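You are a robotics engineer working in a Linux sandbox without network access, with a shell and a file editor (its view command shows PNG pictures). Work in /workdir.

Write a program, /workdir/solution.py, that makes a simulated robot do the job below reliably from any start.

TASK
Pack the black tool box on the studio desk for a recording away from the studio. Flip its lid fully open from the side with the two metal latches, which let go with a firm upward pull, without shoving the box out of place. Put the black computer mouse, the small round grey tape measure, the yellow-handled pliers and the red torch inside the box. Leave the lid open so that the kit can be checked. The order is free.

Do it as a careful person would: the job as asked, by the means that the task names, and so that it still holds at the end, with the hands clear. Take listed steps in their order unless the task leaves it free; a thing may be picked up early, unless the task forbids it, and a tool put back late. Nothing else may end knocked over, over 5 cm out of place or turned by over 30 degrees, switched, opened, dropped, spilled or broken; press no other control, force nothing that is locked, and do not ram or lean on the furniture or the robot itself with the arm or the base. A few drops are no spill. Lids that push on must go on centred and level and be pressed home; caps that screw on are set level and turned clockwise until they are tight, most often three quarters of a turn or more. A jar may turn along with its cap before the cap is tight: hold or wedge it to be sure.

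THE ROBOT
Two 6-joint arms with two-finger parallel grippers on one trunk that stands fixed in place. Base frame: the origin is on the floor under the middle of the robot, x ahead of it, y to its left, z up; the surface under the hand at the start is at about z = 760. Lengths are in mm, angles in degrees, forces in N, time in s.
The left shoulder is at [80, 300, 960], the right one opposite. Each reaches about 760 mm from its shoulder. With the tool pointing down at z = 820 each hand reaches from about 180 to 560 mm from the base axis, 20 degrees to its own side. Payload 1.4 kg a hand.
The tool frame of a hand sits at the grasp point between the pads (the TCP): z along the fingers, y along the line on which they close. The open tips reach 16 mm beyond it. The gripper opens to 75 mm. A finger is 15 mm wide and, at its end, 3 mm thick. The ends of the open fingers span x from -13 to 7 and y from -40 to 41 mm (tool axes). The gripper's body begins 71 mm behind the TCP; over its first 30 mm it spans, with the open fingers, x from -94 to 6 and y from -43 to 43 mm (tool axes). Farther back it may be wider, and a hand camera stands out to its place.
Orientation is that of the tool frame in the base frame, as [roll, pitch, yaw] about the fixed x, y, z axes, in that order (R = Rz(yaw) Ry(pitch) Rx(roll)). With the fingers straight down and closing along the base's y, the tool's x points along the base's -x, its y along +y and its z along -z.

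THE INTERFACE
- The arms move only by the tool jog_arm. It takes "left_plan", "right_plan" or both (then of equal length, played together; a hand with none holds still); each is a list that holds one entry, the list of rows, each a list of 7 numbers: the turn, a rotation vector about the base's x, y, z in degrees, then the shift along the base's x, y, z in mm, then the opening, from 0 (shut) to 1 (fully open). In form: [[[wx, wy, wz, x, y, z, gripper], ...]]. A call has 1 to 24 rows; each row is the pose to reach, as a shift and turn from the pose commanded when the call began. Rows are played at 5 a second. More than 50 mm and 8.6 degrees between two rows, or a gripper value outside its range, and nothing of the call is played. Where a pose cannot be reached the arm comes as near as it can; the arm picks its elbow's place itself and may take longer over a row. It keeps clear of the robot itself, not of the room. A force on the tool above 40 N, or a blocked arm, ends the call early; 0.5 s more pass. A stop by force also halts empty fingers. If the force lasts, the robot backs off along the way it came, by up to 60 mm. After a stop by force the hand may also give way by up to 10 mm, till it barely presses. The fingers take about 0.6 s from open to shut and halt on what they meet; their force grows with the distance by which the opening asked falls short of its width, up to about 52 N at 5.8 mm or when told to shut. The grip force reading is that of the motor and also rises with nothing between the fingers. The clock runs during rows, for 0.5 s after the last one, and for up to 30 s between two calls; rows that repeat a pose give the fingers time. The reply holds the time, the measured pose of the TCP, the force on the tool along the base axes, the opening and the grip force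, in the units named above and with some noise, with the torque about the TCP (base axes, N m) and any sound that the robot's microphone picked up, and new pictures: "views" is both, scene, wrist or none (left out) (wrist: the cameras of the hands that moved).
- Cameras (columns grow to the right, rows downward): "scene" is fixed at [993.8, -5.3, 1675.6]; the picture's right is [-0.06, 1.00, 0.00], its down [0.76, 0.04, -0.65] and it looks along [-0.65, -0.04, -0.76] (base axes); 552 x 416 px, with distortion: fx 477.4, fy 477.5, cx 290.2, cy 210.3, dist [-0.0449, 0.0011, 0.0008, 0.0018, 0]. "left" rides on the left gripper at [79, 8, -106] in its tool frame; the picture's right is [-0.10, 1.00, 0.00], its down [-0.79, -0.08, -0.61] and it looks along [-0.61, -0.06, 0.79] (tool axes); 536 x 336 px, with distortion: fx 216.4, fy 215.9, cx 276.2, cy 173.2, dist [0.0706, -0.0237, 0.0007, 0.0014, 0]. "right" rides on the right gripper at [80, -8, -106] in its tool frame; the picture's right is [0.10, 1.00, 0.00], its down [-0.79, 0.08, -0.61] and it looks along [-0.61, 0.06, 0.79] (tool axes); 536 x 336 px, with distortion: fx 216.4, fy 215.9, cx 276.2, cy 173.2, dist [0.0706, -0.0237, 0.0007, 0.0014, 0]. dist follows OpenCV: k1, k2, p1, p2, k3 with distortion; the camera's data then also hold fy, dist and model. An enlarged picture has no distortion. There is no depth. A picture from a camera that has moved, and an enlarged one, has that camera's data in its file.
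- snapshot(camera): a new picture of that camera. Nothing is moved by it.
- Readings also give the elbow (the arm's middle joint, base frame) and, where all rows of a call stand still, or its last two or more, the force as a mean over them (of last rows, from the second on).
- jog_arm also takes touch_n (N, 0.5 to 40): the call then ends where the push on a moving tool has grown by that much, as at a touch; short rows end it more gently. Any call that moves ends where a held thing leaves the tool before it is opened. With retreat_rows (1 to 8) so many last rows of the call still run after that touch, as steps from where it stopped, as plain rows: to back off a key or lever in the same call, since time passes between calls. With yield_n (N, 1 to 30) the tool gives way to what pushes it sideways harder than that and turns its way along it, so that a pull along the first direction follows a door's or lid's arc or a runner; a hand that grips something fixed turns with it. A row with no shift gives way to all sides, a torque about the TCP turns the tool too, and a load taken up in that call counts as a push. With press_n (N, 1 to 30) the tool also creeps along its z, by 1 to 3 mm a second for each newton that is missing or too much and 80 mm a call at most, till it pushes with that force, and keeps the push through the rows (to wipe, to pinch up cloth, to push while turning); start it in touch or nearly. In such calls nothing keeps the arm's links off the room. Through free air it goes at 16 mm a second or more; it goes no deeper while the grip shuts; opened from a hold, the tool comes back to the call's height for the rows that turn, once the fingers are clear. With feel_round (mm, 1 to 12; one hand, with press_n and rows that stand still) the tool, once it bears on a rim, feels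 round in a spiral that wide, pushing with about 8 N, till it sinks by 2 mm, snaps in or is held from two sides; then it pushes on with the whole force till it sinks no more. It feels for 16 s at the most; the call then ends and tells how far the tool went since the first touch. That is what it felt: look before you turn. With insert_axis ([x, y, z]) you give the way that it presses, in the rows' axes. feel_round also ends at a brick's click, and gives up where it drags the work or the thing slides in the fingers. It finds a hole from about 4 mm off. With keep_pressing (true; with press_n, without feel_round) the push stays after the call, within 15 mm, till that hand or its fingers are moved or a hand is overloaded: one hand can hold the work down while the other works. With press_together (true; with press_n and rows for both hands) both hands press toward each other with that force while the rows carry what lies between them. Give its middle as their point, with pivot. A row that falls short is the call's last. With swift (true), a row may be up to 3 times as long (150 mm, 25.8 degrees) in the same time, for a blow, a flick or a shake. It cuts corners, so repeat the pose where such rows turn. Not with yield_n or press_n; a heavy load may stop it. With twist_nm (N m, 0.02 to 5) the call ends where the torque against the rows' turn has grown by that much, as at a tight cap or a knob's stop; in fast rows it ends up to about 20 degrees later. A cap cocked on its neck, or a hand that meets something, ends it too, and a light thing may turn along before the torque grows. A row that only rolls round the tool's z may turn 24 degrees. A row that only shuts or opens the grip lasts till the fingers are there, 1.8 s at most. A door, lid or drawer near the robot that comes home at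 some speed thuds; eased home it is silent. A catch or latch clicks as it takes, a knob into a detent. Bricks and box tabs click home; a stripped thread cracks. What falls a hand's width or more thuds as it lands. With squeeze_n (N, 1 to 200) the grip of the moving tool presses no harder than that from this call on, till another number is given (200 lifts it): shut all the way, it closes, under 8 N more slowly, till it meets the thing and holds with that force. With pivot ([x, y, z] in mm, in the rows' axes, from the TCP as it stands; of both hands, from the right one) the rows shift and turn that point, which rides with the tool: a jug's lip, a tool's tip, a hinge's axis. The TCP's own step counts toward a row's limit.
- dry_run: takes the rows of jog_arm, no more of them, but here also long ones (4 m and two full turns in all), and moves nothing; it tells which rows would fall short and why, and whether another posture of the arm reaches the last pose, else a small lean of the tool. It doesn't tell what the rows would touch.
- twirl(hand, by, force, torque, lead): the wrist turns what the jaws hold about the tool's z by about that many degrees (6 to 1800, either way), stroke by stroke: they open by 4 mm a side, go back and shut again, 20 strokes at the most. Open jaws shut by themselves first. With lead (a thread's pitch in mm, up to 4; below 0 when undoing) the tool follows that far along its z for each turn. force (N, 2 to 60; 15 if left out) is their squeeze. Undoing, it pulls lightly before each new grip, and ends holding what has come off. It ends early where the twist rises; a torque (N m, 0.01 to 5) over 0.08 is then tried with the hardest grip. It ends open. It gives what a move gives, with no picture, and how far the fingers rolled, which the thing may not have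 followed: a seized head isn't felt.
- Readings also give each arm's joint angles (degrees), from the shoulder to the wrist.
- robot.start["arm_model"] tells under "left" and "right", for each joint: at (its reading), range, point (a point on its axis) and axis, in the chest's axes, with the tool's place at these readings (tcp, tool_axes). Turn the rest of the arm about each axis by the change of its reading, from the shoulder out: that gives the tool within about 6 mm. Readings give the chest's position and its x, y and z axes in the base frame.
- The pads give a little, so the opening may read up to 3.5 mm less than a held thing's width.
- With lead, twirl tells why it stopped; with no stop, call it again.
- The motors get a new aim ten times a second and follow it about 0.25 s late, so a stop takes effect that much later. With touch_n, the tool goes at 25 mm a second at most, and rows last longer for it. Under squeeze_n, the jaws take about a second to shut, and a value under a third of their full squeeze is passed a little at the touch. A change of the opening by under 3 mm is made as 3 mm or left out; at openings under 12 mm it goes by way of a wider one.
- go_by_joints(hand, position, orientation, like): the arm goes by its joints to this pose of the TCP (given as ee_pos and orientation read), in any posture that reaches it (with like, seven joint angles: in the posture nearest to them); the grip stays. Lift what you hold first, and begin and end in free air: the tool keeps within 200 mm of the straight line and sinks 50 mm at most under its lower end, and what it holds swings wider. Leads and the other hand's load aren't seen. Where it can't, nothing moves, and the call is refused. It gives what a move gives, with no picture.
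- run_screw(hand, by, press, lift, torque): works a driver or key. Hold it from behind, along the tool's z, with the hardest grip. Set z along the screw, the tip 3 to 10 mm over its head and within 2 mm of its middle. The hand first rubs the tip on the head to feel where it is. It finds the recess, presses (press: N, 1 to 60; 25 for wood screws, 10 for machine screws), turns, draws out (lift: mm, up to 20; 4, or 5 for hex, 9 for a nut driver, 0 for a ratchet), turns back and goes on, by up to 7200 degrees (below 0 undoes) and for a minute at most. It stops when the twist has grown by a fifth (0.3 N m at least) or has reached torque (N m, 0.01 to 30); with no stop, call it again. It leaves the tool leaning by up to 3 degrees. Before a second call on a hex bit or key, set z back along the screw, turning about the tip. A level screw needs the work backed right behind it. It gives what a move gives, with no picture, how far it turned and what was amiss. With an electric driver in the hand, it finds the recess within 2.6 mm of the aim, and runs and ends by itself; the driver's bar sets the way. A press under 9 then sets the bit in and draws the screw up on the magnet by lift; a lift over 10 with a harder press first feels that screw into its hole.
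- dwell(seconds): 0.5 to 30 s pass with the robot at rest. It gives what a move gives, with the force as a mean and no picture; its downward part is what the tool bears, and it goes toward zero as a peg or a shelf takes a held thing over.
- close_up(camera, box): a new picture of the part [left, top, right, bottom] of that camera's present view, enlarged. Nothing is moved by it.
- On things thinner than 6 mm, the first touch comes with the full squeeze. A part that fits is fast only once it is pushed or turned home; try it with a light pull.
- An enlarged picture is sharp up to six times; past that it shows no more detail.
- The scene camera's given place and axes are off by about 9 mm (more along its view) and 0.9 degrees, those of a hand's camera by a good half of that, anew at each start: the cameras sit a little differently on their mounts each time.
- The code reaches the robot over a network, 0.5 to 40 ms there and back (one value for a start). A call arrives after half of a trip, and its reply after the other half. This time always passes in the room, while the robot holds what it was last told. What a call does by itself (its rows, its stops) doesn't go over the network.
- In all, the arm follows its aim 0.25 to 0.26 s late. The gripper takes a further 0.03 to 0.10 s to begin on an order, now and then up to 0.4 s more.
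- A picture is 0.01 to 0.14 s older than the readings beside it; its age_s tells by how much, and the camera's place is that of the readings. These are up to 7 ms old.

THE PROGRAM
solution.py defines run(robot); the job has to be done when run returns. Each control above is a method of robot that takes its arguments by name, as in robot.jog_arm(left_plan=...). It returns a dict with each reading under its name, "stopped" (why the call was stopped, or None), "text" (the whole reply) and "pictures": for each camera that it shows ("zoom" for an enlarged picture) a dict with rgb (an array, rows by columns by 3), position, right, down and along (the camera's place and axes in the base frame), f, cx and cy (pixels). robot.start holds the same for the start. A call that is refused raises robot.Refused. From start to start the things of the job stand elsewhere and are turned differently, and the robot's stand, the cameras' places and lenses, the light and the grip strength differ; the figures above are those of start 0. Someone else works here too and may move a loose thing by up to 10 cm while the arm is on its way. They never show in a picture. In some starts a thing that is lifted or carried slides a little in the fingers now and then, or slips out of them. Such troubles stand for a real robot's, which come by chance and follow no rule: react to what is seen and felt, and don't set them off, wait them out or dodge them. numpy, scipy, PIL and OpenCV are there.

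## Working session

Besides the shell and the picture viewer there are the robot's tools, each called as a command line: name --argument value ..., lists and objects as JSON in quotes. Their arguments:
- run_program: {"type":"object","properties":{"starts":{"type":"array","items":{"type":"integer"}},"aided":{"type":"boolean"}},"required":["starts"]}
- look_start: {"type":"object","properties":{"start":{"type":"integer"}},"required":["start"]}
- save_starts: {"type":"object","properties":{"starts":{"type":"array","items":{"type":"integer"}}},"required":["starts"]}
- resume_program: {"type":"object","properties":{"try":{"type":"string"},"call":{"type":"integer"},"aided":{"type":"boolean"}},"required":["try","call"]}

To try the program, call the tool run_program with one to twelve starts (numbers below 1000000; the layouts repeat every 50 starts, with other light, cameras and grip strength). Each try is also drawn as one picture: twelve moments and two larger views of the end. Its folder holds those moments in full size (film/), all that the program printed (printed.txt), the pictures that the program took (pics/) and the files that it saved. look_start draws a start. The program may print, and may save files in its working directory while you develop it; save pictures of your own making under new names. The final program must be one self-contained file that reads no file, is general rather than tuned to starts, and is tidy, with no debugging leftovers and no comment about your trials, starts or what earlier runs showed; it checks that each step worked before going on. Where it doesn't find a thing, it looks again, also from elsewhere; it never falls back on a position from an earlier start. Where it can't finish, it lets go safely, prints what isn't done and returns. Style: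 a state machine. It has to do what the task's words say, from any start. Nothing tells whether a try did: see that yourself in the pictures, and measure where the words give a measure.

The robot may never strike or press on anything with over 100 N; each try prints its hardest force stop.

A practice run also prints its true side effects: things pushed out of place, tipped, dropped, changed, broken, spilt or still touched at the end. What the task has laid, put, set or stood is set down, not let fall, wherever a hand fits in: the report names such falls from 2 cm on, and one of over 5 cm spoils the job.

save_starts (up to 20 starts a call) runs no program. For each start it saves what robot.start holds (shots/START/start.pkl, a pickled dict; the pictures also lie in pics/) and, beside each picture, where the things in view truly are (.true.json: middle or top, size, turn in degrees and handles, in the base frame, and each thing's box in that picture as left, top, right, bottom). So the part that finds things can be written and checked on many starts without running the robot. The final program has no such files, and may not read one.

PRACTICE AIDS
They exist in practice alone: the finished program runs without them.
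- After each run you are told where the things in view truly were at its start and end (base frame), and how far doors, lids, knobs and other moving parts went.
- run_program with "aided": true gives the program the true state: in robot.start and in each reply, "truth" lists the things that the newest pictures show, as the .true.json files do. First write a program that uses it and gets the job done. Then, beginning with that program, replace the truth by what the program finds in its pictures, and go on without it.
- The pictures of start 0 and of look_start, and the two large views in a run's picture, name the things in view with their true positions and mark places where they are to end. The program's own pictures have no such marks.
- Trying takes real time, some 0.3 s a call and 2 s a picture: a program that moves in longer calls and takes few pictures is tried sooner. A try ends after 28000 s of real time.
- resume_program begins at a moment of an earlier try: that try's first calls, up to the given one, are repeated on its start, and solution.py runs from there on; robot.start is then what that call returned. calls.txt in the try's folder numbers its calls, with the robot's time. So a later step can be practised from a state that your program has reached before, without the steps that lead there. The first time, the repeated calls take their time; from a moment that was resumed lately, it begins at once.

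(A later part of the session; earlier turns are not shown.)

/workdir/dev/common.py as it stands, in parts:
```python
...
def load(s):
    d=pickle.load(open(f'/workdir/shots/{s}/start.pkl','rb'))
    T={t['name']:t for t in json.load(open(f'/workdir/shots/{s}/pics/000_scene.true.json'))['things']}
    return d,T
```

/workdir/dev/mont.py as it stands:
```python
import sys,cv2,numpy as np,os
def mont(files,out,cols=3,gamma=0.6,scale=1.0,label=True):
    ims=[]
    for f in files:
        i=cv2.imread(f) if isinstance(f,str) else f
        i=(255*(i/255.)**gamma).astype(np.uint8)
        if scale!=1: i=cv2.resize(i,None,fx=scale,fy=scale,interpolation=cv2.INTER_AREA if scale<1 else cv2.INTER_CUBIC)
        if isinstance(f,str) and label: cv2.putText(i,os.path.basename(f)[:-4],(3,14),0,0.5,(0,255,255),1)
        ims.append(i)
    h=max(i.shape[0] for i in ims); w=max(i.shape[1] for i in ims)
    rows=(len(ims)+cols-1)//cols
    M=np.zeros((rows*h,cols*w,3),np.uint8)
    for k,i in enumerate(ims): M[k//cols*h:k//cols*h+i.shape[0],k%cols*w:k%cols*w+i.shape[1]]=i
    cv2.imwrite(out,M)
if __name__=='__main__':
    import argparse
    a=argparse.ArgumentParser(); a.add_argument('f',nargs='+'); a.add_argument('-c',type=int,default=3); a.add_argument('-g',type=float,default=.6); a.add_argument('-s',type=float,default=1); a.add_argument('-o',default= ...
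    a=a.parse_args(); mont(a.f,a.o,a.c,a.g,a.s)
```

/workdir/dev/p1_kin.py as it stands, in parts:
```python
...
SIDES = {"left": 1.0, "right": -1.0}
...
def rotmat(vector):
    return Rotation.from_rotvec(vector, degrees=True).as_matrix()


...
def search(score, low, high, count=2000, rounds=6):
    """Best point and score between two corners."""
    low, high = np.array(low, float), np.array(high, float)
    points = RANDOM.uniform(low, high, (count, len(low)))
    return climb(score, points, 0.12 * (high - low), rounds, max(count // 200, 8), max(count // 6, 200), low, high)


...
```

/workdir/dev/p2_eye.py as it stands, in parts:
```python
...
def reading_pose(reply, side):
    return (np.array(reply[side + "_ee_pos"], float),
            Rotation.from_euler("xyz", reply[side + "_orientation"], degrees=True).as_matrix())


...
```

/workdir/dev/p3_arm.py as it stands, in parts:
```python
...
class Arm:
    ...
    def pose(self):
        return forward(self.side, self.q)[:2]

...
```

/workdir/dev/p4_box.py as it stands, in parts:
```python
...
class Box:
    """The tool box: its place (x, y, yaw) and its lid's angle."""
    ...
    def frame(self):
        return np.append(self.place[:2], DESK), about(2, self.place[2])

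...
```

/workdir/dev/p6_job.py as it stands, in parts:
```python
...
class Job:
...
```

```bash
cd /workdir; cat dev/tail_log.py dev/tail_lid.py dev/data.py dev/build.sh; ls runs; cat dev/p2_eye.py dev/p2b_cal.py
```

```text
# ---- dev only
import pickle, time, traceback
np.set_printoptions(precision=1, suppress=True, linewidth=220)
class Logged:
    def __init__(s, r): s.r = r; s.start = r.start; s.Refused = r.Refused; s.log = []; s.T = {t['name']: t for t in r.start.get('truth', [])}; s.n = 0; s.watch = False; s.marks = []
    def __getattr__(s, name):
        def f(**kw):
            if s.watch and name == 'jog_arm': kw = dict(kw, views='scene')
            r = getattr(s.r, name)(**kw); s.n += 1
            s.log.append((name, kw, {k: ({c: p for c, p in v.items() if c != 'scene'} if k == 'pictures' else v) for k, v in dict(r).items()}))
            s.T.update({t['name']: t for t in r.get('truth', [])})
            if r.get('stopped'): print('  call', s.n, 'STOP', r['stopped'])
            for l in r.get('text', '').split('\n'):
                if 'sound' in l or 'hear' in l: print('  call', s.n, l)
            return r
        return f
    def save(s): pickle.dump((dict(s.start), s.log), open('log.pkl', 'wb'))
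_run = run
def run(robot):
    robot = Logged(robot)
    try: _run(robot)
    except Exception: traceback.print_exc()
    finally: robot.save()
_ol = Job.open_lid; _send = Arm.send
def open_lid(self):
    R = self.robot; T0 = dict(R.T['tool box']); B = self.box.frame[1]; print('box', self.box.place, T0['centre'], T0['yaw'], len(self.bystanders))
    def send(a, poses, **o):
        R.watch = a.opening < 50 and len(poses) != 1
        r = _send(a, poses, **o); T = R.T['tool box']
        if R.watch: print(R.n, a.side[0], len(poses), 'tcp', (a.pose[0] - self.box.frame[0]) @ B, 'miss', a.miss @ B, 'Fz', a.reply[a.side + '_force'][2], 'w', a.width, 'lid', R.T['tool box lid']['now'], 'box', (np.array(T['centre']) - T0['centre']) @ B, T['yaw'] - T0['yaw'], T['tilt'])
        R.watch = False
        return r
    Arm.send = send
    r = _ol(self)
    for a in self.arms:
        a.look()
        for k in (3, 4, 5):
            try: a.travel(own(a.side, SURVEY[k] * [1, .3, 1, 1, 1, 1] - [0, 20, 0, 0, 0, 0]), self.around(a)); a.look()
            except Failed: pass
        self.park(a)
    return r
Job.open_lid = open_lid
import pickle,sys,time,os,glob,re
for f in ('p1_kin.py','p2_eye.py','p2b_cal.py','p2c_find.py','p3_arm.py','p4_box.py'): exec(open('/workdir/dev/'+f).read())
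from mont import mont
import json
np.set_printoptions(precision=1,suppress=True,linewidth=200)
def allT(s):
    A={}
    for c in ['left','right','scene']:
        for t in json.load(open(f'/workdir/shots/{s%50}/pics/000_{c}.true.json'))['things']: A[t['name']]=t
    return A
def getviews(run):
    st,log=pickle.load(open(run+'/log.pkl','rb')); V=[]; last=st; T={}
    for i,r in enumerate([st]+[l[2] for l in log]):
        if 'left_ee_pos' in r: last=r
        T.update({t['name']:t for t in r.get('truth',[])})
        for S in SIDES:
            if S in r.get('pictures',{}): v=View(S,{**last,'pictures':r['pictures']}); v.call=i; v.truth=dict(T); V.append(v)
    return V
def dataset(run,force=False):
    run=run if '/' in run else '/workdir/runs/'+run; V=getviews(run); n=len(V) if '015_' in run else 22; f=run+'/cal.pkl'
    if force or not os.path.exists(f):
        cal={s:Calibration() for s in SIDES}; m=calibrate(V[:n],cal)
        for v in V[n:]: v.position,v.axes=cal[v.side].camera(v,cal[v.side].values)
        pickle.dump(([(v.position,v.axes) for v in V],{s:(c.values,c.shift) for s,c in cal.items()},m),open(f,'wb'))
    P,c,m=pickle.load(open(f,'rb'))
    for v,(p,a) in zip(V,P): v.position,v.axes=p,a
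    return V[:n],V[n:],allT(int(re.search(r'start(\d+)',run).group(1))),c
def pix(v,X):
    l=(X-v.position)@v.axes; return (l[...,:2]/np.maximum(l[...,2:],1)*v.focal+v.middle).astype(np.float32)
def gam(rgb): return (255*(rgb[...,::-1]/255)**.5).astype(np.uint8)
#!/bin/sh
# usage: build.sh [dev tails...]
cd /workdir/dev; cat p1_kin.py p2_eye.py p2b_cal.py p2c_find.py p3_arm.py p4_box.py $(ls p5_*.py 2>/dev/null) p6_job.py "$@" > ../solution.py
002_start1
005_start21
006_start40
007_start40
008_start40
009_start47
010_start40
011_start40
012_start40
013_start40
014_start40
015_start1
015_start10
015_start22
015_start3
016_start22
017_start2
017_start7
018_start15
018_start16


# ---------------------------------------------------------------- pictures

GRIPPER_OUTLINE = np.array([(210, 128), (232, 128), (240, 245), (310, 245), (312, 135), (342, 135),
                            (480, 260), (470, 336), (80, 336), (70, 255)])
CHANNELS = {"grey": ((1 / 3, 1 / 3, 1 / 3), 0.012), "red": ((1, -0.7, -0.3), 0.07), "yellow": ((0.4, 0.6, -1), 0.07)}


def blur(image, sigma):
    return cv2.GaussianBlur(image, (0, 0), sigma)


def reading_pose(reply, side):
    return (np.array(reply[side + "_ee_pos"], float),
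            Rotation.from_euler("xyz", reply[side + "_orientation"], degrees=True).as_matrix())


class View:
    """A hand camera's picture without distortion; `position` and `axes` are set by the calibration."""

    def __init__(self, side, reply):
        picture = reply["pictures"][side]
        tcp, tool = reading_pose(reply, side)
        self.side, self.q = side, inverse(side, tcp, tool, nearest=True)
        self.position = np.array(picture["position"], float)
        self.axes = np.stack([picture["right"], picture["down"], picture["along"]], 1).astype(float)
        self.mount = (tool.T @ (self.position - tcp), tool.T @ self.axes)
        self.focal = np.array([picture["f"], picture.get("fy", picture["f"])], float)
        self.middle = np.array([picture["cx"], picture["cy"]], float)
        lens = np.array([[self.focal[0], 0, self.middle[0]], [0, self.focal[1], self.middle[1]], [0, 0, 1]])
        height, width = picture["rgb"].shape[:2]
        maps = cv2.initUndistortRectifyMap(lens, np.array(picture.get("dist", np.zeros(5)), float), None, lens,
                                           (width, height), cv2.CV_32FC1)
        self.rgb = cv2.remap(np.ascontiguousarray(picture["rgb"]), *maps, cv2.INTER_CUBIC, None, cv2.BORDER_REPLICATE)
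        self.mask = ((maps[0] > 2) & (maps[0] < width - 3) & (maps[1] > 2) & (maps[1] < height - 3)).astype(np.uint8)
        cv2.fillPoly(self.mask, [GRIPPER_OUTLINE], 0)
        self.fields = {}

    def pixels(self, points):
        seen = (points - self.position) @ self.axes
        return (seen[..., :2] / np.maximum(seen[..., 2:], 1) * self.focal + self.middle).astype(np.float32)

    def shows(self, points, screens=()):
        pixels = self.pixels(points)
        inside = ((pixels > -15) & (pixels < np.add(self.mask.shape[::-1], 15))).all(1)
        return inside & ~np.any([screen.hides(self.position, points) for screen in screens], 0)

    def field(self, channel, sigma):
        if (channel, sigma) not in self.fields:
            self.fields[channel, sigma] = edge_field(self.edges(channel), self.mask, sigma)
        return self.fields[channel, sigma]

    def slopes(self, channel):
        image = blur(np.log(self.rgb.astype(np.float32) + 10) @ np.float32(CHANNELS[channel][0]), 0.9)
        return cv2.Scharr(image, -1, 1, 0) / 32, cv2.Scharr(image, -1, 0, 1) / 32

    def edges(self, channel):
        """Edge strength times (cos, sin) of twice the edge's angle, so that its polarity does not matter."""
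        gx, gy = self.slopes(channel)
        norm = 3.0 * blur(gx * gx + gy * gy, 3.5) + CHANNELS[channel][1] ** 2
        return np.dstack([(gx * gx - gy * gy) / norm, 2 * gx * gy / norm])

    def busy(self):
        """How much goes on near each pixel, beside the mask."""
        square = np.hypot(*self.slopes("grey")) ** 2
        return np.dstack([blur(square / (square + 0.06 ** 2), 2) * self.mask, self.mask]).astype(np.float32)

    def features(self):
        """Rays and descriptors of the picture's distinctive points."""
        grey = (255 * np.sqrt(self.rgb.mean(2) / 255)).astype(np.uint8)
        points, found = cv2.SIFT_create(1500, contrastThreshold=0.012).detectAndCompute(grey, self.mask)
        if len(points) < 2:
            return np.zeros((2, 3)), np.zeros((2, 128), np.float32)
        flat = (np.array([point.pt for point in points]) - self.middle) / self.focal
        return np.c_[flat, np.ones(len(flat))], np.sqrt(found / found.sum(1, keepdims=True))


# ------------------------------------------------------------ edge matching
# A shape is a table of edge pieces: point, tangent, facing, rounding radius
# and the cosine down to which the piece faces the camera.

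def edge(corners, facing, radius=0.0, limit=0.1, step=10.0):
    """Pieces along a polyline; `facing` is a direction or a function of the points."""
    corners = np.array(corners, float)
    run = np.r_[0, np.cumsum(np.linalg.norm(np.diff(corners, axis=0), axis=1))]
    stops = np.linspace(0, run[-1], max(int(round(run[-1] / step)), 1) + 1)
    ends = np.stack([np.interp(stops, run, column) for column in corners.T], 1)
    points = (ends[1:] + ends[:-1]) / 2
    faces = unit(facing(points) if callable(facing) else np.tile(facing, (len(points), 1)))
    return np.c_[points, unit(np.diff(ends, axis=0)), faces, np.tile([radius, limit], (len(points), 1))]


def mirrored(shape, axis):
    flip = np.ones(11)
    flip[[axis, axis + 3, axis + 6]] = -1
    return np.vstack([shape, shape * flip])


def edge_field(edges, mask, sigma):
    soft = blur(edges * mask[..., None], sigma) * (1 + sigma * sigma) ** 0.4 if sigma else edges * mask[..., None]
    return np.dstack([soft, mask]).astype(np.float32)


def project_edges(shape, centres, axes, view):
    """Pixels, picture normals and weights of a shape's pieces, for a stack of poses."""
    shape = shape.astype(np.float32)
    point, tangent, facing, (radius, limit) = shape[:, :3], shape[:, 3:6], shape[:, 6:9], shape[:, 9:].T
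    back = np.swapaxes(axes, -1, -2)
    ray = point - apply(back, view.position - centres).astype(np.float32)[:, None]
    depth = np.sqrt(np.einsum("nek,nek->ne", ray, ray))
    normal = np.cross(tangent, ray)
    length = np.sqrt(np.einsum("nek,nek->ne", normal, normal)) + 1e-6
    side = np.einsum("nek,ek->ne", normal, facing) / length
    shown = np.where(radius > 0, abs(side), -np.einsum("nek,ek->ne", ray, facing) / depth) > limit
    to_camera = (back @ view.axes).astype(np.float32)
    seen = (ray + normal * (np.sign(side) * radius / length)[..., None]) @ to_camera
    normal = (normal @ to_camera)[..., :2]
    pixels = seen[..., :2] / np.maximum(seen[..., 2:], 1) * np.float32(view.focal) + np.float32(view.middle)
    return pixels, normal, shown * length / depth * np.minimum(1, 330 / depth)


def edge_support(shape, centres, axes, view, field):
    """For each piece of the shape: how much edge the picture shows along it, and how much it could show."""
    pixels, normal, weight = project_edges(shape, centres, axes, view)
    found = cv2.remap(field, pixels, None, cv2.INTER_LINEAR)
    nx, ny = normal[..., 0], normal[..., 1]
    along = (found[..., 0] * (nx * nx - ny * ny) + found[..., 1] * 2 * nx * ny) / (nx * nx + ny * ny + 1e-6)
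    return weight * along, weight * found[..., 2]


# ------------------------------------------------------------- calibration

FINGER_EDGES = mirrored(np.vstack([edge(line, (1, 0, 0), limit=-2, step=4) for line in (
    [(5.7, 37.5, 5), (11.2, 37.5, -50)], [(-14.1, 37.5, 5), (-39.8, 37.5, -35)], [(7, 42.9, -8), (7, 57.7, -45)])]), 1)


def camera_shift(views):
    """How far a hand's camera sits from its stated place, from the open fingers in its pictures."""
    edges = np.mean([view.edges("grey") for view in views], 0)
    camera = copy.copy(views[0])
    camera.position, camera.axes = camera.mount
    shifts = grid(*[np.arange(-12, 13, 2.4)] * 3)
    for sigma in (2.0, 0.0):
        field = edge_field(edges, np.ones_like(camera.mask), sigma)

        def score(x):
            found, shown = edge_support(FINGER_EDGES, x, np.tile(np.eye(3), (len(x), 1, 1)), camera, field)
            return found.sum(1) / shown.sum(1)

        shifts = climb(score, shifts, 1.5, children=100)[0][None]
    return -shifts[0]


def match_views(views):
    """Index pairs of views and the rays in which both see the same point."""
    features = [view.features() for view in views]
    rows = []
    for (i, (rays_a, marks_a)), (j, (rays_b, marks_b)) in itertools.combinations(enumerate(features), 2):
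        distance = np.sqrt(np.maximum(2 - 2 * marks_a @ marks_b.T, 0))
        nearest = distance.argmin(1)
        first, second = np.partition(distance, 1, axis=1)[:, :2].T
        good = (first < 0.78 * second) & (distance.argmin(0)[nearest] == np.arange(len(nearest)))
        if good.sum() < 10:
            continue
        a, b = rays_a[good], rays_b[nearest[good]]
        agree = cv2.findEssentialMat(a[:, :2].copy(), b[:, :2].copy(), np.eye(3), cv2.RANSAC, 0.999, 0.005)[1]
        if agree is not None and agree.sum() >= 10:
            rows += [(i, j, *a[k], *b[k]) for k in RANDOM.permutation(np.flatnonzero(agree))[:50]]
    rows = np.array(rows).reshape(-1, 8)
    return rows[:, :2].astype(int), unit(rows[:, 2:5]), unit(rows[:, 5:])


class Calibration:
    """What the readings of one arm are off by: its joints' zeros and its camera's seat."""

    SPREAD = np.array([2.0] * 6 + [0.5] * 3 + [0.8] * 3)
    PLAY = np.array([0.1, 0.12, 0.15, 0.25, 0.2, 0.2])

    def __init__(self):
        self.values, self.shift = np.zeros(12), np.zeros(3)

    def camera(self, view, values, play=0.0):
        tcp, tool, _ = forward(view.side, view.q + values[..., :6] + play)
        seat = tool @ rotmat(values[..., 6:9])
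        return tcp + apply(seat, view.mount[0] + self.shift + values[..., 9:]), seat @ view.mount[1]


def calibrate(views, calibrations):
    """Fit both arms' calibrations so that matched rays meet; returns how many of them do."""
    for side, calibration in calibrations.items():
        calibration.shift = camera_shift([view for view in views if view.side == side])
    pairs, rays_a, rays_b = match_views(views)
    first = {side: 12 * i for i, side in enumerate(calibrations)}
    spread = np.r_[np.tile(Calibration.SPREAD, 2), np.tile(Calibration.PLAY, len(views))]

    def cameras(x):
        poses = [calibrations[view.side].camera(view, x[:, first[view.side]:][:, :12], x[:, 24 + 6 * i:][:, :6])
                 for i, view in enumerate(views)]
        return (np.stack(part, 1) for part in zip(*poses))

    def misses(x):
        """Pixels by which each pair of rays misses, and by which their crossing lies off the desk."""
        position, axes = cameras(x)
        a, b = apply(axes[:, pairs[:, 0]], rays_a), apply(axes[:, pairs[:, 1]], rays_b)
        origin_a, origin_b = position[:, pairs[:, 0]], position[:, pairs[:, 1]]
        base = unit(origin_b - origin_a)
        normal_a, normal_b = np.cross(base, a), np.cross(base, b)
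        skew = (normal_a * b).sum(-1) / np.sqrt((normal_a ** 2 + normal_b ** 2).sum(-1) + 1e-12)
        spot = origin_a + a * ((DESK - origin_a[..., 2]) / np.minimum(a[..., 2], -0.05))[..., None]
        along = (np.cross(b, unit(spot - origin_b)) * unit(normal_b)).sum(-1)
        return views[0].focal[0] * np.concatenate([skew, along], -1)

    x = np.zeros(len(spread))
    for scale in (15, 8, 4, 2, 1, 0.7, 0.5, 0.5, 0.5, 0.5, 0.5, 0.5):
        trials = misses(x + np.vstack([0 * x, 0.01 * np.diag(spread)]))
        miss, slope = trials[0], (trials[1:] - trials[0]) / 0.01
        skew, along = np.split(miss, 2)
        weight = 1 / (scale ** 2 + skew ** 2) / (1 + (skew / (4 * scale)) ** 2)
        weight = np.r_[weight, weight * 0.5 * (scale <= 1) / (1 + (along / 1.5) ** 2) ** 2]
        step = np.linalg.solve((slope * weight) @ slope.T + np.eye(len(x)), (slope * weight) @ miss + x / spread)
        x -= step * spread
    for side, calibration in calibrations.items():
        calibration.values = x[first[side]:][:12]
    for view, position, axes in zip(views, *(part[0] for part in cameras(x[None]))):
        view.position, view.axes = position, axes
    return int((abs(skew) < 1).sum())
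```

```bash
cd /workdir; cat dev/p2c_find.py; cat shots/16/pics/*scene*.true.json | head -120; tail -50 runs/018_start16/printed.txt
```

```text
# ------------------------------------------------------------------ shapes
# A thing's frame has its origin on the surface under it and x along its length.

def arc(centre, radius, plane, start=0, end=360):
    angle = np.radians(np.linspace(start, end, 25))
    return np.array(centre) + radius * (np.outer(np.cos(angle), np.eye(3)[plane[0]]) + np.outer(np.sin(angle), np.eye(3)[plane[1]]))


def fourfold(*pieces):
    return mirrored(mirrored(np.vstack(pieces), 0), 1)


def mouse_shape():
    core = np.vstack([arc((29, 0, 10), 11, (0, 1), 0, 90), [(5, 10, 17)], arc((-24.3, 0, 16), 13.8, (0, 1), 90, 180)])
    outline = edge(core, lambda p: p * [1, 1, 0] - np.clip(p, [-24.3, 0, 0], [29, 0, 0]), 16, 0, step=8)
    wheel = edge([(17.5, 0, 32.5), (17.5, 3.7, 32.5), (36, 3.7, 29.5), (36, 0, 29.5)], UP, limit=0.3, step=5)
    return mirrored(np.vstack([outline, wheel]), 1)


def tape_shape():
    hub = np.array([0, 0, 33.5])
    rim = edge(arc(hub + [0, 16, 0], 25, (0, 2), -50, 230), lambda p: unit((p - hub) * [1, 0, 1]) + [0, 1, 0], 4.5, 0.5, step=14)
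    face = edge(arc(hub + [0, 17.5, 0], 28, (0, 2)), (0, 1, 0), limit=0.25, step=14)
    ends = [edge([hub - [0, 12, 0], hub + [0, 12, 0]], (s, 0, 0), 34.3, 0.3, step=8) for s in (-1, 1)]
    return np.vstack([mirrored(np.vstack([rim, face]), 1)] + ends)


def torch_shape():
    return mirrored(np.vstack([edge([(-78, 0, 15), (18, 0, 18.5)], (0, 1, 0), 16, 0, step=16),
                               edge([(45, 0, 22), (80, 0, 22)], (0, 1, 0), 22.5, 0, step=12),
                               edge([(-76, 0, 15), (-76, 12, 15)], (-1, 0, 0), 8, 0, step=6),
                               edge([(74, 0, 22), (74, 18, 22)], (1, 0, 0), 10, 0, step=9)]), 1)


def pliers_shape():
    grips = [edge([(-80, 20.5, 8), (-35, 20.7, 8), (12, 15.4, 8)], (0, s, 0), 7.9, 0, step=16) for s in (-1, 1)]
    return mirrored(np.vstack(grips + [edge([(-83.6, 16.5, 8), (-83.6, 24.5, 8)], (-1, 0, 0), 2, 0, step=4),
                                       edge([(16.4, 10.4, 8), (16.4, 19.4, 8)], (1, 0, 0), 2, 0, step=4)]), 1)


# The box's x runs along its hinge, its y from the latches to the hinge.
BODY_EDGES = fourfold(edge([(0, 98.5, 0), (120, 98.5, 0)], (0, 1, 0), step=30),
                      edge([(193.5, 0, 0), (193.5, 80, 0)], (1, 0, 0), step=27),
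                      edge([(178, 81.8, 15), (183.3, 87.1, 120)], (1, 1, 0), 16.7, 0.6, step=26),
                      edge([(0, 103.9, 123), (85, 103.9, 123)], (0, 1, 0), step=21),
                      edge([(150, 103.9, 123), (180, 103.9, 123)], (0, 1, 0), step=30),
                      edge([(198.6, 0, 123), (198.6, 85, 123)], (1, 0, 0), step=21))
LID_EDGES = fourfold(edge([(0, 92.3, 161.7), (175, 92.3, 161.7)], (0, 1, 1), 10.9, 0.6, step=25),
                     edge([(187.7, 0, 161.7), (187.7, 80, 161.7)], (1, 0, 1), 10.9, 0.6, step=20),
                     edge([(99.7, 0, 178.4), (99.7, 55, 178.4)], UP, step=27),
                     edge([(179.7, 0, 178.4), (179.7, 55, 178.4)], UP, step=27),
                     edge([(108, 63.7, 178.4), (170, 63.7, 178.4)], UP, step=21))
LATCH_EDGES = mirrored(np.vstack([
    edge([(94, -105.5, 108), (132, -105.5, 108), (132, -105.5, 143), (94, -105.5, 143), (94, -105.5, 108)], (0, -1, 0), step=12),
    edge([(0, -101, 129), (32, -101, 129)], (0, -1, 0.3), step=12),
    edge([(110, 104.4, 125), (148, 104.4, 125)], (0, 1, 0.3), step=6)]), 0)


# ----------------------------------------------------------------- finding

def frames(places, level=DESK):
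    """Origins and axes of places given as (x, y, yaw)."""
    return np.c_[places[:, :2], np.full(len(places), level)], about(2, places[:, 2])


def agreement(shape, channel, sigma, views, origins, axes, screens=()):
    """For each pose, how well the views bear the shape out; a few strong edges count less than a whole outline."""
    found, shown = total = np.zeros((2, len(origins), len(shape)), np.float32)
    middles = origins + apply(axes, shape[:, :3].mean(0))
    for view in views:
        seen = np.flatnonzero(view.shows(middles, screens))
        for part in np.split(seen, np.arange(1500, len(seen), 1500)) if len(seen) else ():
            total[:, part] += edge_support(shape, origins[part], axes[part], view, view.field(channel, sigma))
    support = 1 - np.exp(-4 * np.maximum(found / (shown + 0.05), -0.2))
    return (support * np.sqrt(shown)).sum(1) / (np.sqrt(shown).sum(1) + 0.35 * len(shape))


class Look:
    """How a kind of thing shows in pictures; `clear` are the half sizes of an oval of plain desk round it."""

    def __init__(self, shape, channel="grey", clear=None, step=(9, 9, 15)):
        self.shape, self.channel, self.step = shape, channel, np.array(step, float)
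        self.ring = None if clear is None else arc((0, 0, 0), 1, (0, 1))[1::2] * (*clear, 0)

    def clutter(self, views, origins, axes, screens):
        total = np.tile([0.3, 1.0], (len(origins), 1))
        for view in views if self.ring is not None else ():
            seen = np.flatnonzero(view.shows(origins + 20 * UP, screens))
            for part in np.split(seen, np.arange(9000, len(seen), 9000)) if len(seen) else ():
                pixels = view.pixels(origins[part, None] + self.ring @ np.swapaxes(axes[part], 1, 2))
                total[part] += cv2.remap(view.busy, pixels, None, cv2.INTER_LINEAR).sum(1)
        return np.maximum(total[:, 0] / total[:, 1] - 0.3, 0)

    def locate(self, views, low, high, screens=(), level=DESK, tries=8):
        """The best places (x, y, yaw) between two corners, with their scores, best first."""
        def score(places, sigma, thin=1, weight=0.0):
            poses = frames(places, level)
            value = agreement(self.shape[::thin], self.channel, sigma, views, *poses, screens)
            return value - weight * self.clutter(views, *poses, screens) if weight else value

        places = grid(*map(np.arange, (*low, 0), (*np.add(high, 1), 180), self.step))
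        for screen in screens:
            places = places[screen.distance(frames(places, level + 10)[0]) > 10]
        values, found = score(places, 2.5, 2, 0.4), []
        for _ in range(min(tries, len(places))):
            peak = places[values.argmax()]
            values[np.linalg.norm((places - peak)[:, :2], axis=1) < 3 * self.step[0]] = -1
            flipped = peak + np.append(2 * (about(2, peak[2]) @ self.shape[:, :3].mean(0))[:2], 180)
            ends = [climb(lambda x: score(x, 1.2), start[None], 0.7 * self.step, 4, 4, 60)[0] for start in (peak, flipped)]
            place = max((climb(lambda x: score(x, 0.6), end[None], 1.5, 4, 4, 40) for end in ends), key=lambda end: end[1])[0]
            found.append((place, score(place[None], 0.6, 1, 0.6)[0]))
        return sorted(found, key=lambda end: -end[1])


def round_shape(rings, walls):
    """An upright vessel from its rings (height, radius) and straight walls (from, to, radius)."""
    return np.vstack([edge(arc((0, 0, z), r, (0, 1)), UP, limit=-2, step=14) for z, r in rings]
                     + [edge([(0, 0, a), (0, 0, b)], (s, 0, 0), r, -1, step=14) for a, b, r in walls for s in (-1, 1)])


BOX_LOOK = Look(np.vstack([BODY_EDGES, LID_EDGES]), step=(14, 14, 5))
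CUP_LOOK = Look(round_shape([(92, 38)], [(8, 88, 38)]), step=(7, 7, 180))
BOTTLE_LOOK = Look(round_shape([(212, 15)], [(10, 150, 32), (195, 212, 15)]), step=(7, 7, 180))
{"time_s": 0.0, "things": [{"name": "tool box lid", "centre": [521.0, 53.0, 927.0], "handles": [[415.0, 58.0, 890.0]], "moves": "turns", "axis": [0.05, 1.0, 0.0], "pivot": [628.0, 48.0, 884.0], "now": -0.0, "shut_open": [0.0, 105.0], "box": [222, 149, 347, 235]}, {"name": "computer mouse", "centre": [575.0, -288.0, 779.0], "size": [63.0, 112.0, 38.0], "yaw": -112.0, "tilt": 0, "foot_top_z": [760.0, 798.0], "box": [362, 239, 391, 259]}, {"name": "tool box", "centre": [522.0, 53.0, 821.0], "size": [400.0, 208.0, 123.0], "yaw": -93.0, "tilt": 0, "foot_top_z": [760.0, 883.0], "box": [222, 189, 339, 258]}, {"name": "tape measure", "centre": [283.0, 50.0, 793.0], "size": [72.0, 32.0, 67.0], "yaw": 47.0, "tilt": 1, "foot_top_z": [760.0, 827.0], "box": [236, 245, 251, 271]}, {"name": "pliers", "centre": [321.0, -333.0, 768.0], "size": [173.0, 40.0, 16.0], "yaw": 122.0, "tilt": 1, "foot_top_z": [758.0, 777.0], "handles": [[336.0, -371.0, 767.0]], "box": [323, 302, 379, 312]}, {"name": "torch", "centre": [298.0, -154.0, 782.0], "size": [167.0, 44.0, 44.0], "yaw": -164.0, "tilt": 0, "foot_top_z": [760.0, 804.0], "handles": [[320.0, -147.0, 778.0]], "box": [284, 263, 306, 305]}, {"name": "tumbler", "centre": [540.0, -460.0, 806.0], "size": [80.0, 78.0, 92.0], "yaw": -90.0, "tilt": 0, "foot_top_z": [760.0, 852.0], "box": [408, 252, 436, 289]}, {"name": "notepad", "centre": [430.0, 480.0, 764.0], "size": [210.0, 297.0, 8.0], "yaw": -90.0, "tilt": 0, "foot_top_z": [760.0, 768.0], "box": [144, 159, 222, 220]}, {"name": "mug", "centre": [570.0, -580.0, 807.0], "size": [116.0, 78.0, 95.0], "yaw": -30.0, "tilt": 0, "foot_top_z":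 [760.0, 855.0], "handles": [[616.0, -607.0, 815.0]], "box": [440, 263, 477, 301]}, {"name": "controller stop key", "centre": [720.0, -302.0, 794.0], "handles": [[720.0, -302.0, 798.0]], "moves": "slides", "axis": [0.0, 0.0, -1.0], "now": -0.0, "shut_open": [0.0, 3.0], "box": [395, 218, 403, 224]}, {"name": "controller undo key", "centre": [720.0, -336.0, 794.0], "handles": [[720.0, -336.0, 798.0]], "moves": "slides", "axis": [0.0, 0.0, -1.0], "now": -0.0, "shut_open": [0.0, 3.0], "box": [405, 222, 413, 229]}, {"name": "controller play key", "centre": [720.0, -268.0, 794.0], "handles": [[720.0, -268.0, 798.0]], "moves": "slides", "axis": [0.0, 0.0, -1.0], "now": -0.0, "shut_open": [0.0, 3.0], "box": [387, 214, 395, 221]}, {"name": "controller bounce key", "centre": [720.0, -370.0, 794.0], "handles": [[720.0, -370.0, 798.0]], "moves": "slides", "axis": [0.0, 0.0, -1.0], "now": -0.0, "shut_open": [0.0, 3.0], "box": [414, 226, 421, 232]}, {"name": "controller record key", "centre": [720.0, -234.0, 794.0], "handles": [[720.0, -234.0, 798.0]], "moves": "slides", "axis": [0.0, 0.0, -1.0], "now": -0.0, "shut_open": [0.0, 3.0]}, {"name": "controller arm key", "centre": [720.0, -200.0, 794.0], "handles": [[720.0, -200.0, 798.0]], "moves": "slides", "axis": [0.0, 0.0, -1.0], "now": -0.0, "shut_open": [0.0, 3.0]}, {"name": "water bottle", "centre": [640.0, 440.0, 866.0], "size": [64.0, 64.0, 213.0], "yaw": -90.0, "tilt": 0, "foot_top_z": [760.0, 973.0], "box": [209, 123, 228, 170]}]}box [522.5  67.2 268.3] [522.0, 53.0, 821.0] -93.0 7
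left 20 [-0.3 20.1 10.9 39.   0.5] 12.959048168516375 (array([ 33. ,  19. ,   0.7,   2.7,  -8.2,  23.6, -90.9]), np.float64(21.4553425326448))
50 r 29 tcp [  32.3 -150.1  167.4] miss [-1.8  0.4  1. ] Fz 1.8 w 0.0 lid -0.0 box [0. 0. 0.] 0.0 0
52 l 16 tcp [-12.8  -3.8 226.7] miss [-0.9  2.6  2.7] Fz -5.1 w 45.1 lid -0.0 box [0. 0. 0.] 0.0 0
56 l 8 tcp [ -2.2  -2.1 200.1] miss [-0.7 -1.1  3.7] Fz 2.9 w 45.1 lid -0.0 box [0. 0. 1.] 0.0 0
57 l 3 tcp [ -2.2  -2.9 197.9] miss [-0.7 -1.9  1.5] Fz 0.3 w 22.2 lid -0.0 box [0. 0. 1.] 0.0 0
58 l 2 tcp [ -2.6  -1.  199.5] miss [-0.4 -0.   1.6] Fz -8.1 w 22.2 lid -0.0 box [0. 0. 1.] 0.0 0
59 l 2 tcp [ -2.5  -1.2 200.3] miss [-0.3 -0.1  0.7] Fz -11.1 w 22.2 lid 0.0 box [0. 0. 1.] 0.0 0
60 l 2 tcp [ -2.4  -0.8 200.9] miss [-0.2  0.3  0.7] Fz -10.4 w 22.2 lid 0.0 box [0. 0. 1.] 0.0 0
61 l 2 tcp [ -2.3  -0.9 201.3] miss [-0.1  0.2  0.4] Fz -12.8 w 22.2 lid 0.0 box [0. 0. 1.] 0.0 0
62 l 2 tcp [ -2.   -0.6 202.4] miss [0.2 0.4 1.1] Fz -4.7 w 22.2 lid 0.0 box [0. 0. 1.] 0.0 0
63 l 2 tcp [ -2.2  -0.7 202.4] miss [-0.   0.3 -0. ] Fz -13.1 w 22.2 lid 0.0 box [0. 0. 1.] 0.0 0
64 l 2 tcp [ -2.1  -0.7 203.6] miss [0.1 0.3 1.2] Fz -4.5 w 22.2 lid 0.0 box [0. 0. 1.] 0.0 0
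65 l 2 tcp [ -3.   -1.7 203.9] miss [-0.8 -0.6  0.2] Fz -18.6 w 22.2 lid 0.1 box [ 0. -1.  1.] 0.0 0
66 l 2 tcp [ -1.4  -1.  204.9] miss [0.8 0.1 1. ] Fz -17.1 w 22.2 lid 0.1 box [2.  0.1 1. ] 0.0 0
67 l 2 tcp [ -0.9   0.2 207. ] miss [1.4 1.2 2.1] Fz -19.1 w 22.2 lid 0.1 box [1.9 2.1 3. ] 0.0 1
  call 68 STOP stopped in row 2 (left hand): the held thing left the tool; the commanded pose is now the measured one
68 l 2 tcp [  9.7  25.7 320.4] miss [0. 0. 0.] Fz -2.6 w 0.0 lid -0.0 box [ 7.6 12.2  1. ] -1.0 0
69 l 5 tcp [ -1.7  39.6 260.9] miss [ 2.1 14.2 26.6] Fz -4.6 w 0.0 lid -0.0 box [ 7.6 12.2  1. ] -1.0 0
70 r 10 tcp [ 29.8 -90.9 161. ] miss [-3.4 -9.7  4.5] Fz 2.7 w 0.0 lid -0.0 box [ 7.3 23.2  1. ] -1.0 0
71 r 4 tcp [ 30.3 -74.4 186.9] miss [-1.2 -0.9  2.2] Fz -2.5 w 0.0 lid -0.0 box [ 7.1 31.2  1. ] 0.0 0
72 l 2 tcp [ -4.8  28.1 239.2] miss [-1.   2.6  4.9] Fz 2.8 w 44.7 lid -0.0 box [ 7.1 31.2  1. ] 0.0 0
73 l 4 tcp [-12.5  15.9 259.7] miss [ 1.7 -0.4 -1.2] Fz -1.6 w 44.7 lid -0.0 box [ 7.1 31.2  1. ] 0.0 0
76 r 28 tcp [  9.3 118.2 317.3] miss [-10.5 -11.9  33. ] Fz 3.9 w 0.0 lid -0.0 box [ 1.4 54.1  1. ] -5.0 0
77 r 14 tcp [ 21.   87.  268.4] miss [-0.8  1.2  4.4] Fz -0.8 w 0.0 lid -0.0 box [ 1.4 54.1  1. ] -5.0 0
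```

```bash
cd /workdir; cat > dev/t24.py <<'E'
import pickle,sys,numpy as np
for run in sys.argv[1:]:
    st,log=pickle.load(open('runs/'+run+'/log.pkl','rb')); print(run)
    for i,(n,kw,r) in enumerate(log,1):
        T={t['name']:t for t in r.get('truth',[])}
        if 'tool box lid' in T and n=='jog_arm' and 'tool box' in T:
            L,B=T['tool box lid'],T['tool box']
            S='left' if 'left_plan' in kw else 'right'
            if r[S+'_gripper_width']<30 and r[S+'_gripper_width']>10: print(i,S[0],r['t'],'lid',L['now'],'piv',L['pivot'][2],'hand',L['handles'][0][2],'ax',L['axis'],'ft',B['foot_top_z'],'F',r[S+'_force'],'M',r[S+'_torque'],'g',r[S+'_grasp_force'])
E
python3 dev/t24.py 018_start15 018_start16 017_start2 017_start7 2>&1 | cut -c1-220
```

```text
018_start15
55 l 109.1 lid -0.0 piv 885.0 hand 891.0 ax [-0.14, -0.99, 0.0] ft [760.0, 883.0] F [-8.1, 4.0, 0.0] M [-0.17, -0.26, -0.05] g 34.3
56 l 110.0 lid -0.0 piv 885.0 hand 891.0 ax [-0.14, -0.99, 0.0] ft [760.0, 883.0] F [0.2, -0.3, -3.9] M [0.1, -0.01, 0.09] g 34.2
57 l 111.0 lid 0.0 piv 885.0 hand 891.0 ax [-0.14, -0.99, 0.0] ft [760.0, 883.0] F [4.0, -2.2, -4.0] M [-0.07, -0.11, -0.02] g 34.7
58 l 111.9 lid 0.0 piv 885.0 hand 891.0 ax [-0.14, -0.99, 0.0] ft [760.0, 883.0] F [3.2, -2.6, -7.2] M [-0.01, -0.19, 0.0] g 34.1
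59 l 112.8 lid 0.0 piv 885.0 hand 891.0 ax [-0.14, -0.99, 0.0] ft [760.0, 883.0] F [4.1, -2.9, -5.6] M [0.07, 0.09, 0.07] g 34.2
60 l 113.7 lid 0.0 piv 885.0 hand 891.0 ax [-0.14, -0.99, 0.0] ft [760.0, 883.0] F [-7.8, 4.5, -15.5] M [0.01, -0.34, -0.03] g 34.1
61 l 114.6 lid 0.1 piv 885.0 hand 891.0 ax [-0.14, -0.99, 0.0] ft [760.0, 883.0] F [-7.0, 2.8, -15.9] M [0.07, -0.33, 0.06] g 34.1
62 l 115.5 lid 0.1 piv 885.0 hand 891.0 ax [-0.14, -0.99, 0.0] ft [760.0, 883.0] F [8.9, -5.4, -9.8] M [0.06, -0.14, -0.03] g 34.3
63 l 116.5 lid 0.1 piv 885.0 hand 891.0 ax [-0.14, -0.99, 0.0] ft [760.0, 883.0] F [3.1, -1.7, -14.7] M [0.0, -0.19, 0.04] g 34.1
64 l 117.4 lid 0.1 piv 891.0 hand 897.0 ax [-0.14, -0.99, 0.01] ft [764.0, 891.0] F [14.2, -7.9, -11.0] M [0.02, 0.03, -0.01] g 34.8
018_start16
57 l 119.3 lid -0.0 piv 885.0 hand 891.0 ax [0.05, 1.0, 0.0] ft [760.0, 883.0] F [-4.2, 2.3, 0.3] M [-0.14, 0.03, -0.1] g 34.2
58 l 120.3 lid -0.0 piv 885.0 hand 891.0 ax [0.05, 1.0, 0.0] ft [760.0, 883.0] F [-8.8, 5.5, -8.1] M [-0.08, -0.09, -0.03] g 35.0
59 l 121.2 lid 0.0 piv 885.0 hand 891.0 ax [0.05, 1.0, 0.0] ft [760.0, 883.0] F [-7.4, 3.7, -11.1] M [-0.17, -0.18, -0.02] g 34.7
60 l 122.2 lid 0.0 piv 885.0 hand 891.0 ax [0.05, 1.0, 0.0] ft [760.0, 883.0] F [-3.0, 1.7, -10.4] M [-0.13, -0.1, 0.06] g 35.1
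61 l 123.1 lid 0.0 piv 885.0 hand 891.0 ax [0.05, 1.0, 0.0] ft [760.0, 883.0] F [-4.0, 2.4, -12.8] M [-0.05, 0.06, -0.05] g 34.6
62 l 124.0 lid 0.0 piv 885.0 hand 891.0 ax [0.05, 1.0, 0.0] ft [760.0, 883.0] F [13.1, -5.0, -4.7] M [0.05, 0.26, 0.03] g 34.6
63 l 125.0 lid 0.0 piv 885.0 hand 891.0 ax [0.05, 1.0, 0.0] ft [760.0, 883.0] F [1.1, 0.7, -13.1] M [-0.08, -0.04, 0.04] g 34.8
64 l 125.9 lid 0.0 piv 885.0 hand 891.0 ax [0.05, 1.0, 0.0] ft [760.0, 883.0] F [17.2, -7.0, -4.5] M [-0.04, 0.06, -0.06] g 34.8
65 l 126.8 lid 0.1 piv 885.0 hand 891.0 ax [0.05, 1.0, 0.0] ft [760.0, 884.0] F [-5.8, 2.5, -18.6] M [-0.06, -0.13, -0.04] g 34.7
66 l 127.8 lid 0.1 piv 886.0 hand 891.0 ax [0.06, 1.0, 0.0] ft [760.0, 884.0] F [3.5, -1.8, -17.1] M [-0.04, -0.07, 0.01] g 34.6
67 l 128.7 lid 0.1 piv 888.0 hand 892.0 ax [0.06, 1.0, 0.0] ft [761.0, 887.0] F [0.9, 0.2, -19.1] M [-0.04, -0.11, 0.01] g 35.2
017_start2
57 l 101.0 lid -0.0 piv 885.0 hand 891.0 ax [0.01, 1.0, 0.0] ft [760.0, 883.0] F [-5.8, 2.3, 5.9] M [0.04, 0.08, 0.15] g 20.9
59 l 101.9 lid -0.0 piv 885.0 hand 891.0 ax [0.01, 1.0, 0.0] ft [760.0, 883.0] F [-10.0, 1.6, 2.3] M [-0.23, -0.1, 0.24] g 21.3
60 l 102.8 lid -0.0 piv 885.0 hand 891.0 ax [0.01, 1.0, 0.0] ft [760.0, 883.0] F [-6.7, 0.9, 0.9] M [-0.33, -0.32, 0.39] g 20.7
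61 l 103.7 lid -0.0 piv 885.0 hand 891.0 ax [0.01, 1.0, 0.0] ft [760.0, 883.0] F [-8.2, 1.3, -0.7] M [-0.23, -0.19, 0.33] g 20.3
62 l 104.6 lid 0.0 piv 885.0 hand 891.0 ax [0.01, 1.0, 0.0] ft [760.0, 883.0] F [-0.8, 0.7, -2.3] M [-0.39, -0.31, 0.44] g 21.3
63 l 106.1 lid 0.0 piv 885.0 hand 891.0 ax [0.02, 1.0, 0.0] ft [760.0, 883.0] F [-4.3, -0.4, -3.8] M [-0.24, -0.33, 0.35] g 26.4
64 l 107.0 lid 0.1 piv 885.0 hand 891.0 ax [0.03, 1.0, 0.0] ft [760.0, 883.0] F [-14.3, 0.1, -8.6] M [-0.34, -0.42, 0.39] g 25.6
65 l 107.9 lid 0.1 piv 885.0 hand 891.0 ax [0.03, 1.0, 0.0] ft [760.0, 883.0] F [-9.3, -0.5, -9.0] M [-0.31, -0.28, 0.29] g 25.0
66 l 108.8 lid 0.1 piv 885.0 hand 891.0 ax [0.04, 1.0, 0.0] ft [760.0, 883.0] F [-9.3, -0.5, -11.0] M [-0.34, -0.29, 0.24] g 25.6
67 l 109.7 lid 0.1 piv 885.0 hand 891.0 ax [0.05, 1.0, 0.0] ft [760.0, 883.0] F [-8.8, -0.6, -12.9] M [-0.33, -0.39, 0.23] g 25.4
68 l 110.6 lid 0.1 piv 885.0 hand 891.0 ax [0.06, 1.0, 0.0] ft [760.0, 883.0] F [-13.8, -0.9, -16.2] M [-0.34, -0.38, 0.05] g 25.3
70 l 111.5 lid 3.9 piv 885.0 hand 905.0 ax [0.06, 1.0, 0.0] ft [760.0, 883.0] F [-4.3, 0.1, -11.0] M [-0.15, 0.09, -0.08] g 25.6
72 l 112.5 lid 8.1 piv 886.0 hand 920.0 ax [0.05, 1.0, 0.0] ft [760.0, 884.0] F [-13.0, -0.1, -15.6] M [-0.23, -0.15, -0.14] g 26.0
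74 l 115.4 lid -0.0 piv 885.0 hand 891.0 ax [0.05, 1.0, 0.0] ft [760.0, 883.0] F [1.3, 6.5, 11.3] M [0.05, 0.32, -0.44] g 25.5
017_start7
60 r 105.1 lid -0.0 piv 885.0 hand 891.0 ax [-0.02, -1.0, 0.0] ft [760.0, 883.0] F [0.0, -0.8, 9.2] M [0.08, 0.24, -0.13] g 21.6
62 r 106.1 lid -0.0 piv 885.0 hand 891.0 ax [-0.02, -1.0, 0.0] ft [760.0, 883.0] F [-8.7, -3.3, 4.5] M [0.29, 0.08, -0.18] g 21.3
63 r 107.0 lid -0.0 piv 885.0 hand 891.0 ax [-0.02, -1.0, 0.0] ft [760.0, 883.0] F [-5.0, -1.1, 2.5] M [0.29, 0.13, -0.19] g 21.2
64 r 107.9 lid -0.0 piv 885.0 hand 891.0 ax [-0.02, -1.0, 0.0] ft [760.0, 883.0] F [-8.3, -1.8, 0.3] M [0.36, -0.1, -0.21] g 21.9
65 r 108.8 lid -0.0 piv 885.0 hand 891.0 ax [-0.02, -1.0, 0.0] ft [760.0, 883.0] F [-4.8, -1.4, -0.6] M [0.17, 0.0, -0.17] g 21.2
66 r 109.8 lid -0.0 piv 885.0 hand 891.0 ax [-0.02, -1.0, 0.0] ft [760.0, 883.0] F [-3.9, -0.6, -1.9] M [0.26, -0.15, -0.27] g 21.2
67 r 110.7 lid -0.0 piv 885.0 hand 891.0 ax [-0.01, -1.0, 0.0] ft [760.0, 883.0] F [-5.1, -0.3, -2.6] M [0.25, -0.22, -0.32] g 20.8
68 r 111.8 lid 0.0 piv 885.0 hand 891.0 ax [0.0, -1.0, 0.0] ft [760.0, 883.0] F [-13.3, -2.4, -6.2] M [0.28, -0.29, -0.38] g 26.0
69 r 112.7 lid -0.0 piv 885.0 hand 891.0 ax [0.0, -1.0, 0.0] ft [760.0, 883.0] F [-1.6, 1.0, -5.6] M [0.2, -0.11, -0.01] g 25.8
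70 r 113.7 lid -0.0 piv 885.0 hand 891.0 ax [0.0, -1.0, 0.0] ft [760.0, 883.0] F [-7.3, -2.2, -7.0] M [0.16, -0.07, 0.02] g 26.7
71 r 114.6 lid 0.0 piv 885.0 hand 891.0 ax [0.01, -1.0, 0.0] ft [760.0, 883.0] F [-9.3, -3.2, -8.8] M [0.15, -0.03, 0.15] g 25.9
73 r 115.5 lid 0.0 piv 885.0 hand 891.0 ax [0.01, -1.0, 0.0] ft [760.0, 883.0] F [-8.7, -3.9, -9.5] M [0.22, -0.12, 0.06] g 25.9
75 r 116.5 lid 0.0 piv 885.0 hand 891.0 ax [0.01, -1.0, 0.0] ft [760.0, 883.0] F [-2.6, -1.3, -8.7] M [0.12, -0.12, 0.04] g 25.8
77 r 117.2 lid 0.0 piv 885.0 hand 891.0 ax [0.01, -1.0, 0.0] ft [760.0, 883.0] F [-4.0, -1.2, -8.2] M [0.07, 0.01, 0.3] g 25.3
79 r 118.2 lid 0.0 piv 885.0 hand 891.0 ax [0.01, -1.0, 0.0] ft [760.0, 883.0] F [3.9, 3.2, -5.3] M [-0.06, 0.06, 0.1] g 25.4
81 r 119.2 lid -0.0 piv 885.0 hand 891.0 ax [0.01, -1.0, 0.0] ft [760.0, 883.0] F [3.4, 2.8, -5.8] M [0.04, -0.2, 0.0] g 25.5
83 r 122.7 lid -0.0 piv 885.0 hand 891.0 ax [-0.01, -1.0, 0.0] ft [760.0, 883.0] F [-2.6, -4.1, 15.8] M [-0.13, 0.46, 0.01] g 26.5
```

```bash
cd /workdir
cat > dev/mkstate.py <<'E'
# usage: mkstate.py RUN CALL  -> dev/state.py (numbers for tail_res.py)
exec(open('/workdir/dev/data.py').read())
run,call=sys.argv[1],int(sys.argv[2])
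st,log=pickle.load(open('/workdir/runs/'+run+'/log.pkl','rb'))
aim={s:reading_pose(st,s) for s in SIDES}; op={s:75. for s in SIDES}
for n,kw,r in log[:call]:
    if n!='jog_arm': continue
    for s in SIDES:
        if s+'_plan' in kw:
            row=np.array(kw[s+'_plan'][0][-1]); op[s]=row[6]*75
            aim[s]=reading_pose(r,s) if r['stopped'] else (aim[s][0]+row[3:6],rotmat(row[:3])@aim[s][1])
c=pickle.load(open('/workdir/runs/'+run+'/cal.pkl','rb'))[1]
place=[float(x) for x in re.search(r'box \[(.*?)\]',open('/workdir/runs/'+run+'/printed.txt').read()).group(1).split()]
open('/workdir/dev/state.py','w').write('\nSTATE=%r\n'%dict(aim={s:(a[0].tolist(),a[1].tolist()) for s,a in aim.items()},op={s:float(o) for s,o in op.items()},cal={s:(v[0].tolist(),v[1].tolist()) for s,v in c.items()},place=place))
E
cat > dev/tail_res.py <<'E'

def restore(robot):
    job = Job(robot); job.box = Box(STATE['place'])
    for a in job.arms:
        a.calibration.values, a.calibration.shift = map(np.array, STATE['cal'][a.side])
        a.aim = tuple(map(np.array, STATE['aim'][a.side])); a.opening = STATE['op'][a.side]; a.goal = a.q
    return job
def tell(job, *arms, tag=''):
    R = job.robot; B = job.box.frame[1]; L, T = R.T['tool box lid'], R.T['tool box']
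    if not hasattr(job, 'T0'): job.T0 = T
    print(R.n, tag, *[f"{a.side[0]} {(a.pose[0] - job.box.frame[0]) @ B} F{np.array(a.reply[a.side + '_force']) @ B} w{a.width}" for a in arms], 'lid', L['now'], 'z', int(L['pivot'][2]) - 885, int(L['handles'][0][2]) - 891, 'box', ((np.array(T['centre']) - job.T0['centre']) @ B)[:2], T['yaw'] - job.T0['yaw'])
def _run(robot):
    experiment(restore(robot))
E
head -20 runs/018_start15/printed.txt | cut -c1-200; sed -n 45,70p runs/018_start15/calls.txt | cut -c1-150
```

```text
box [548.2 108.5  81.4] [550.0, 112.0, 821.0] 82.0 11
left 103 [  0.2  -0.7 -17.6  15.5  -1.1] 15.319295987802214 None
49 l 17 tcp [ -0.3  10.2 227.8] miss [ 1.3 -1.   1.5] Fz -4.5 w 45.0 lid -0.0 box [0. 0. 0.] 0.0 0
54 l 9 tcp [ -1.9   4.9 205.2] miss [-0.7  2.7  7.5] Fz 6.7 w 45.0 lid -0.0 box [0. 0. 1.] 0.0 0
55 l 3 tcp [ -2.7   4.4 201.6] miss [-1.5  2.3  3.8] Fz 0.0 w 22.2 lid -0.0 box [0. 0. 1.] 0.0 0
56 l 2 tcp [ -4.    2.1 203.4] miss [-1.3 -0.1  1.9] Fz -3.9 w 22.2 lid -0.0 box [0. 0. 1.] 0.0 0
57 l 2 tcp [ -4.1   2.2 204.2] miss [-1.4  0.   0.7] Fz -4.0 w 22.2 lid 0.0 box [0. 0. 1.] 0.0 0
58 l 2 tcp [ -2.3   1.7 204.4] miss [ 0.4 -0.4  0.3] Fz -7.2 w 22.2 lid 0.0 box [0. 0. 1.] 0.0 0
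59 l 2 tcp [ -2.9   1.7 204.9] miss [-0.2 -0.4  0.5] Fz -5.6 w 22.2 lid 0.0 box [0. 0. 1.] 0.0 0
60 l 2 tcp [ -2.    1.8 205.4] miss [ 0.7 -0.4  0.5] Fz -15.5 w 22.2 lid 0.0 box [0. 0. 1.] 0.0 0
61 l 2 tcp [ -1.9   1.6 205.9] miss [ 0.8 -0.6  0.5] Fz -15.9 w 22.2 lid 0.1 box [0. 0. 1.] 0.0 0
62 l 2 tcp [ -2.3   1.2 206.9] miss [ 0.3 -0.9  1. ] Fz -9.8 w 22.2 lid 0.1 box [0. 0. 1.] 0.0 0
63 l 2 tcp [ -2.2   1.1 207.2] miss [ 0.5 -1.   0.3] Fz -14.7 w 22.2 lid 0.1 box [0. 0. 1.] 0.0 0
64 l 2 tcp [ -2.9   1.9 213.8] miss [-0.2 -0.3  6.6] Fz -11.0 w 22.2 lid 0.1 box [-2.  -0.3  7. ] 0.0 1
  call 65 STOP stopped in row 7 (left hand): the held thing left the tool; the commanded pose is now the measured one
65 l 29 tcp [  0.1  36.2 248.1] miss [0. 0. 0.] Fz -1.1 w 9.3 lid -0.0 box [-0.8 12.   1. ] 0.0 0
66 l 2 tcp [  0.6  36.1 248.3] miss [ 0.4 -0.2  0.2] Fz 1.2 w 44.9 lid -0.0 box [-0.8 12.   1. ] 0.0 0
70 l 89 tcp [ -0.8 230.8 212.5] miss [ 0.8 -1.  -1.3] Fz -1.6 w 44.9 lid -0.0 box [-0.8 12.   1. ] 0.0 0
45 78.2 s jog_arm
46 78.2 s snapshot
47 83.6 s jog_arm
48 84.3 s jog_arm
49 102.0 s jog_arm
50 102.7 s jog_arm
51 103.5 s jog_arm
52 104.2 s jog_arm
53 104.9 s jog_arm
54 107.2 s jog_arm
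55 109.1 s jog_arm
56 110.0 s jog_arm
57 111.0 s jog_arm
58 111.9 s jog_arm
59 112.8 s jog_arm
60 113.7 s jog_arm
61 114.6 s jog_arm
62 115.5 s jog_arm
63 116.5 s jog_arm
64 117.4 s jog_arm
65 119.8 s jog_arm
66 120.7 s jog_arm
67 126.1 s jog_arm
68 131.4 s jog_arm
69 136.7 s jog_arm
70 140.6 s jog_arm
```

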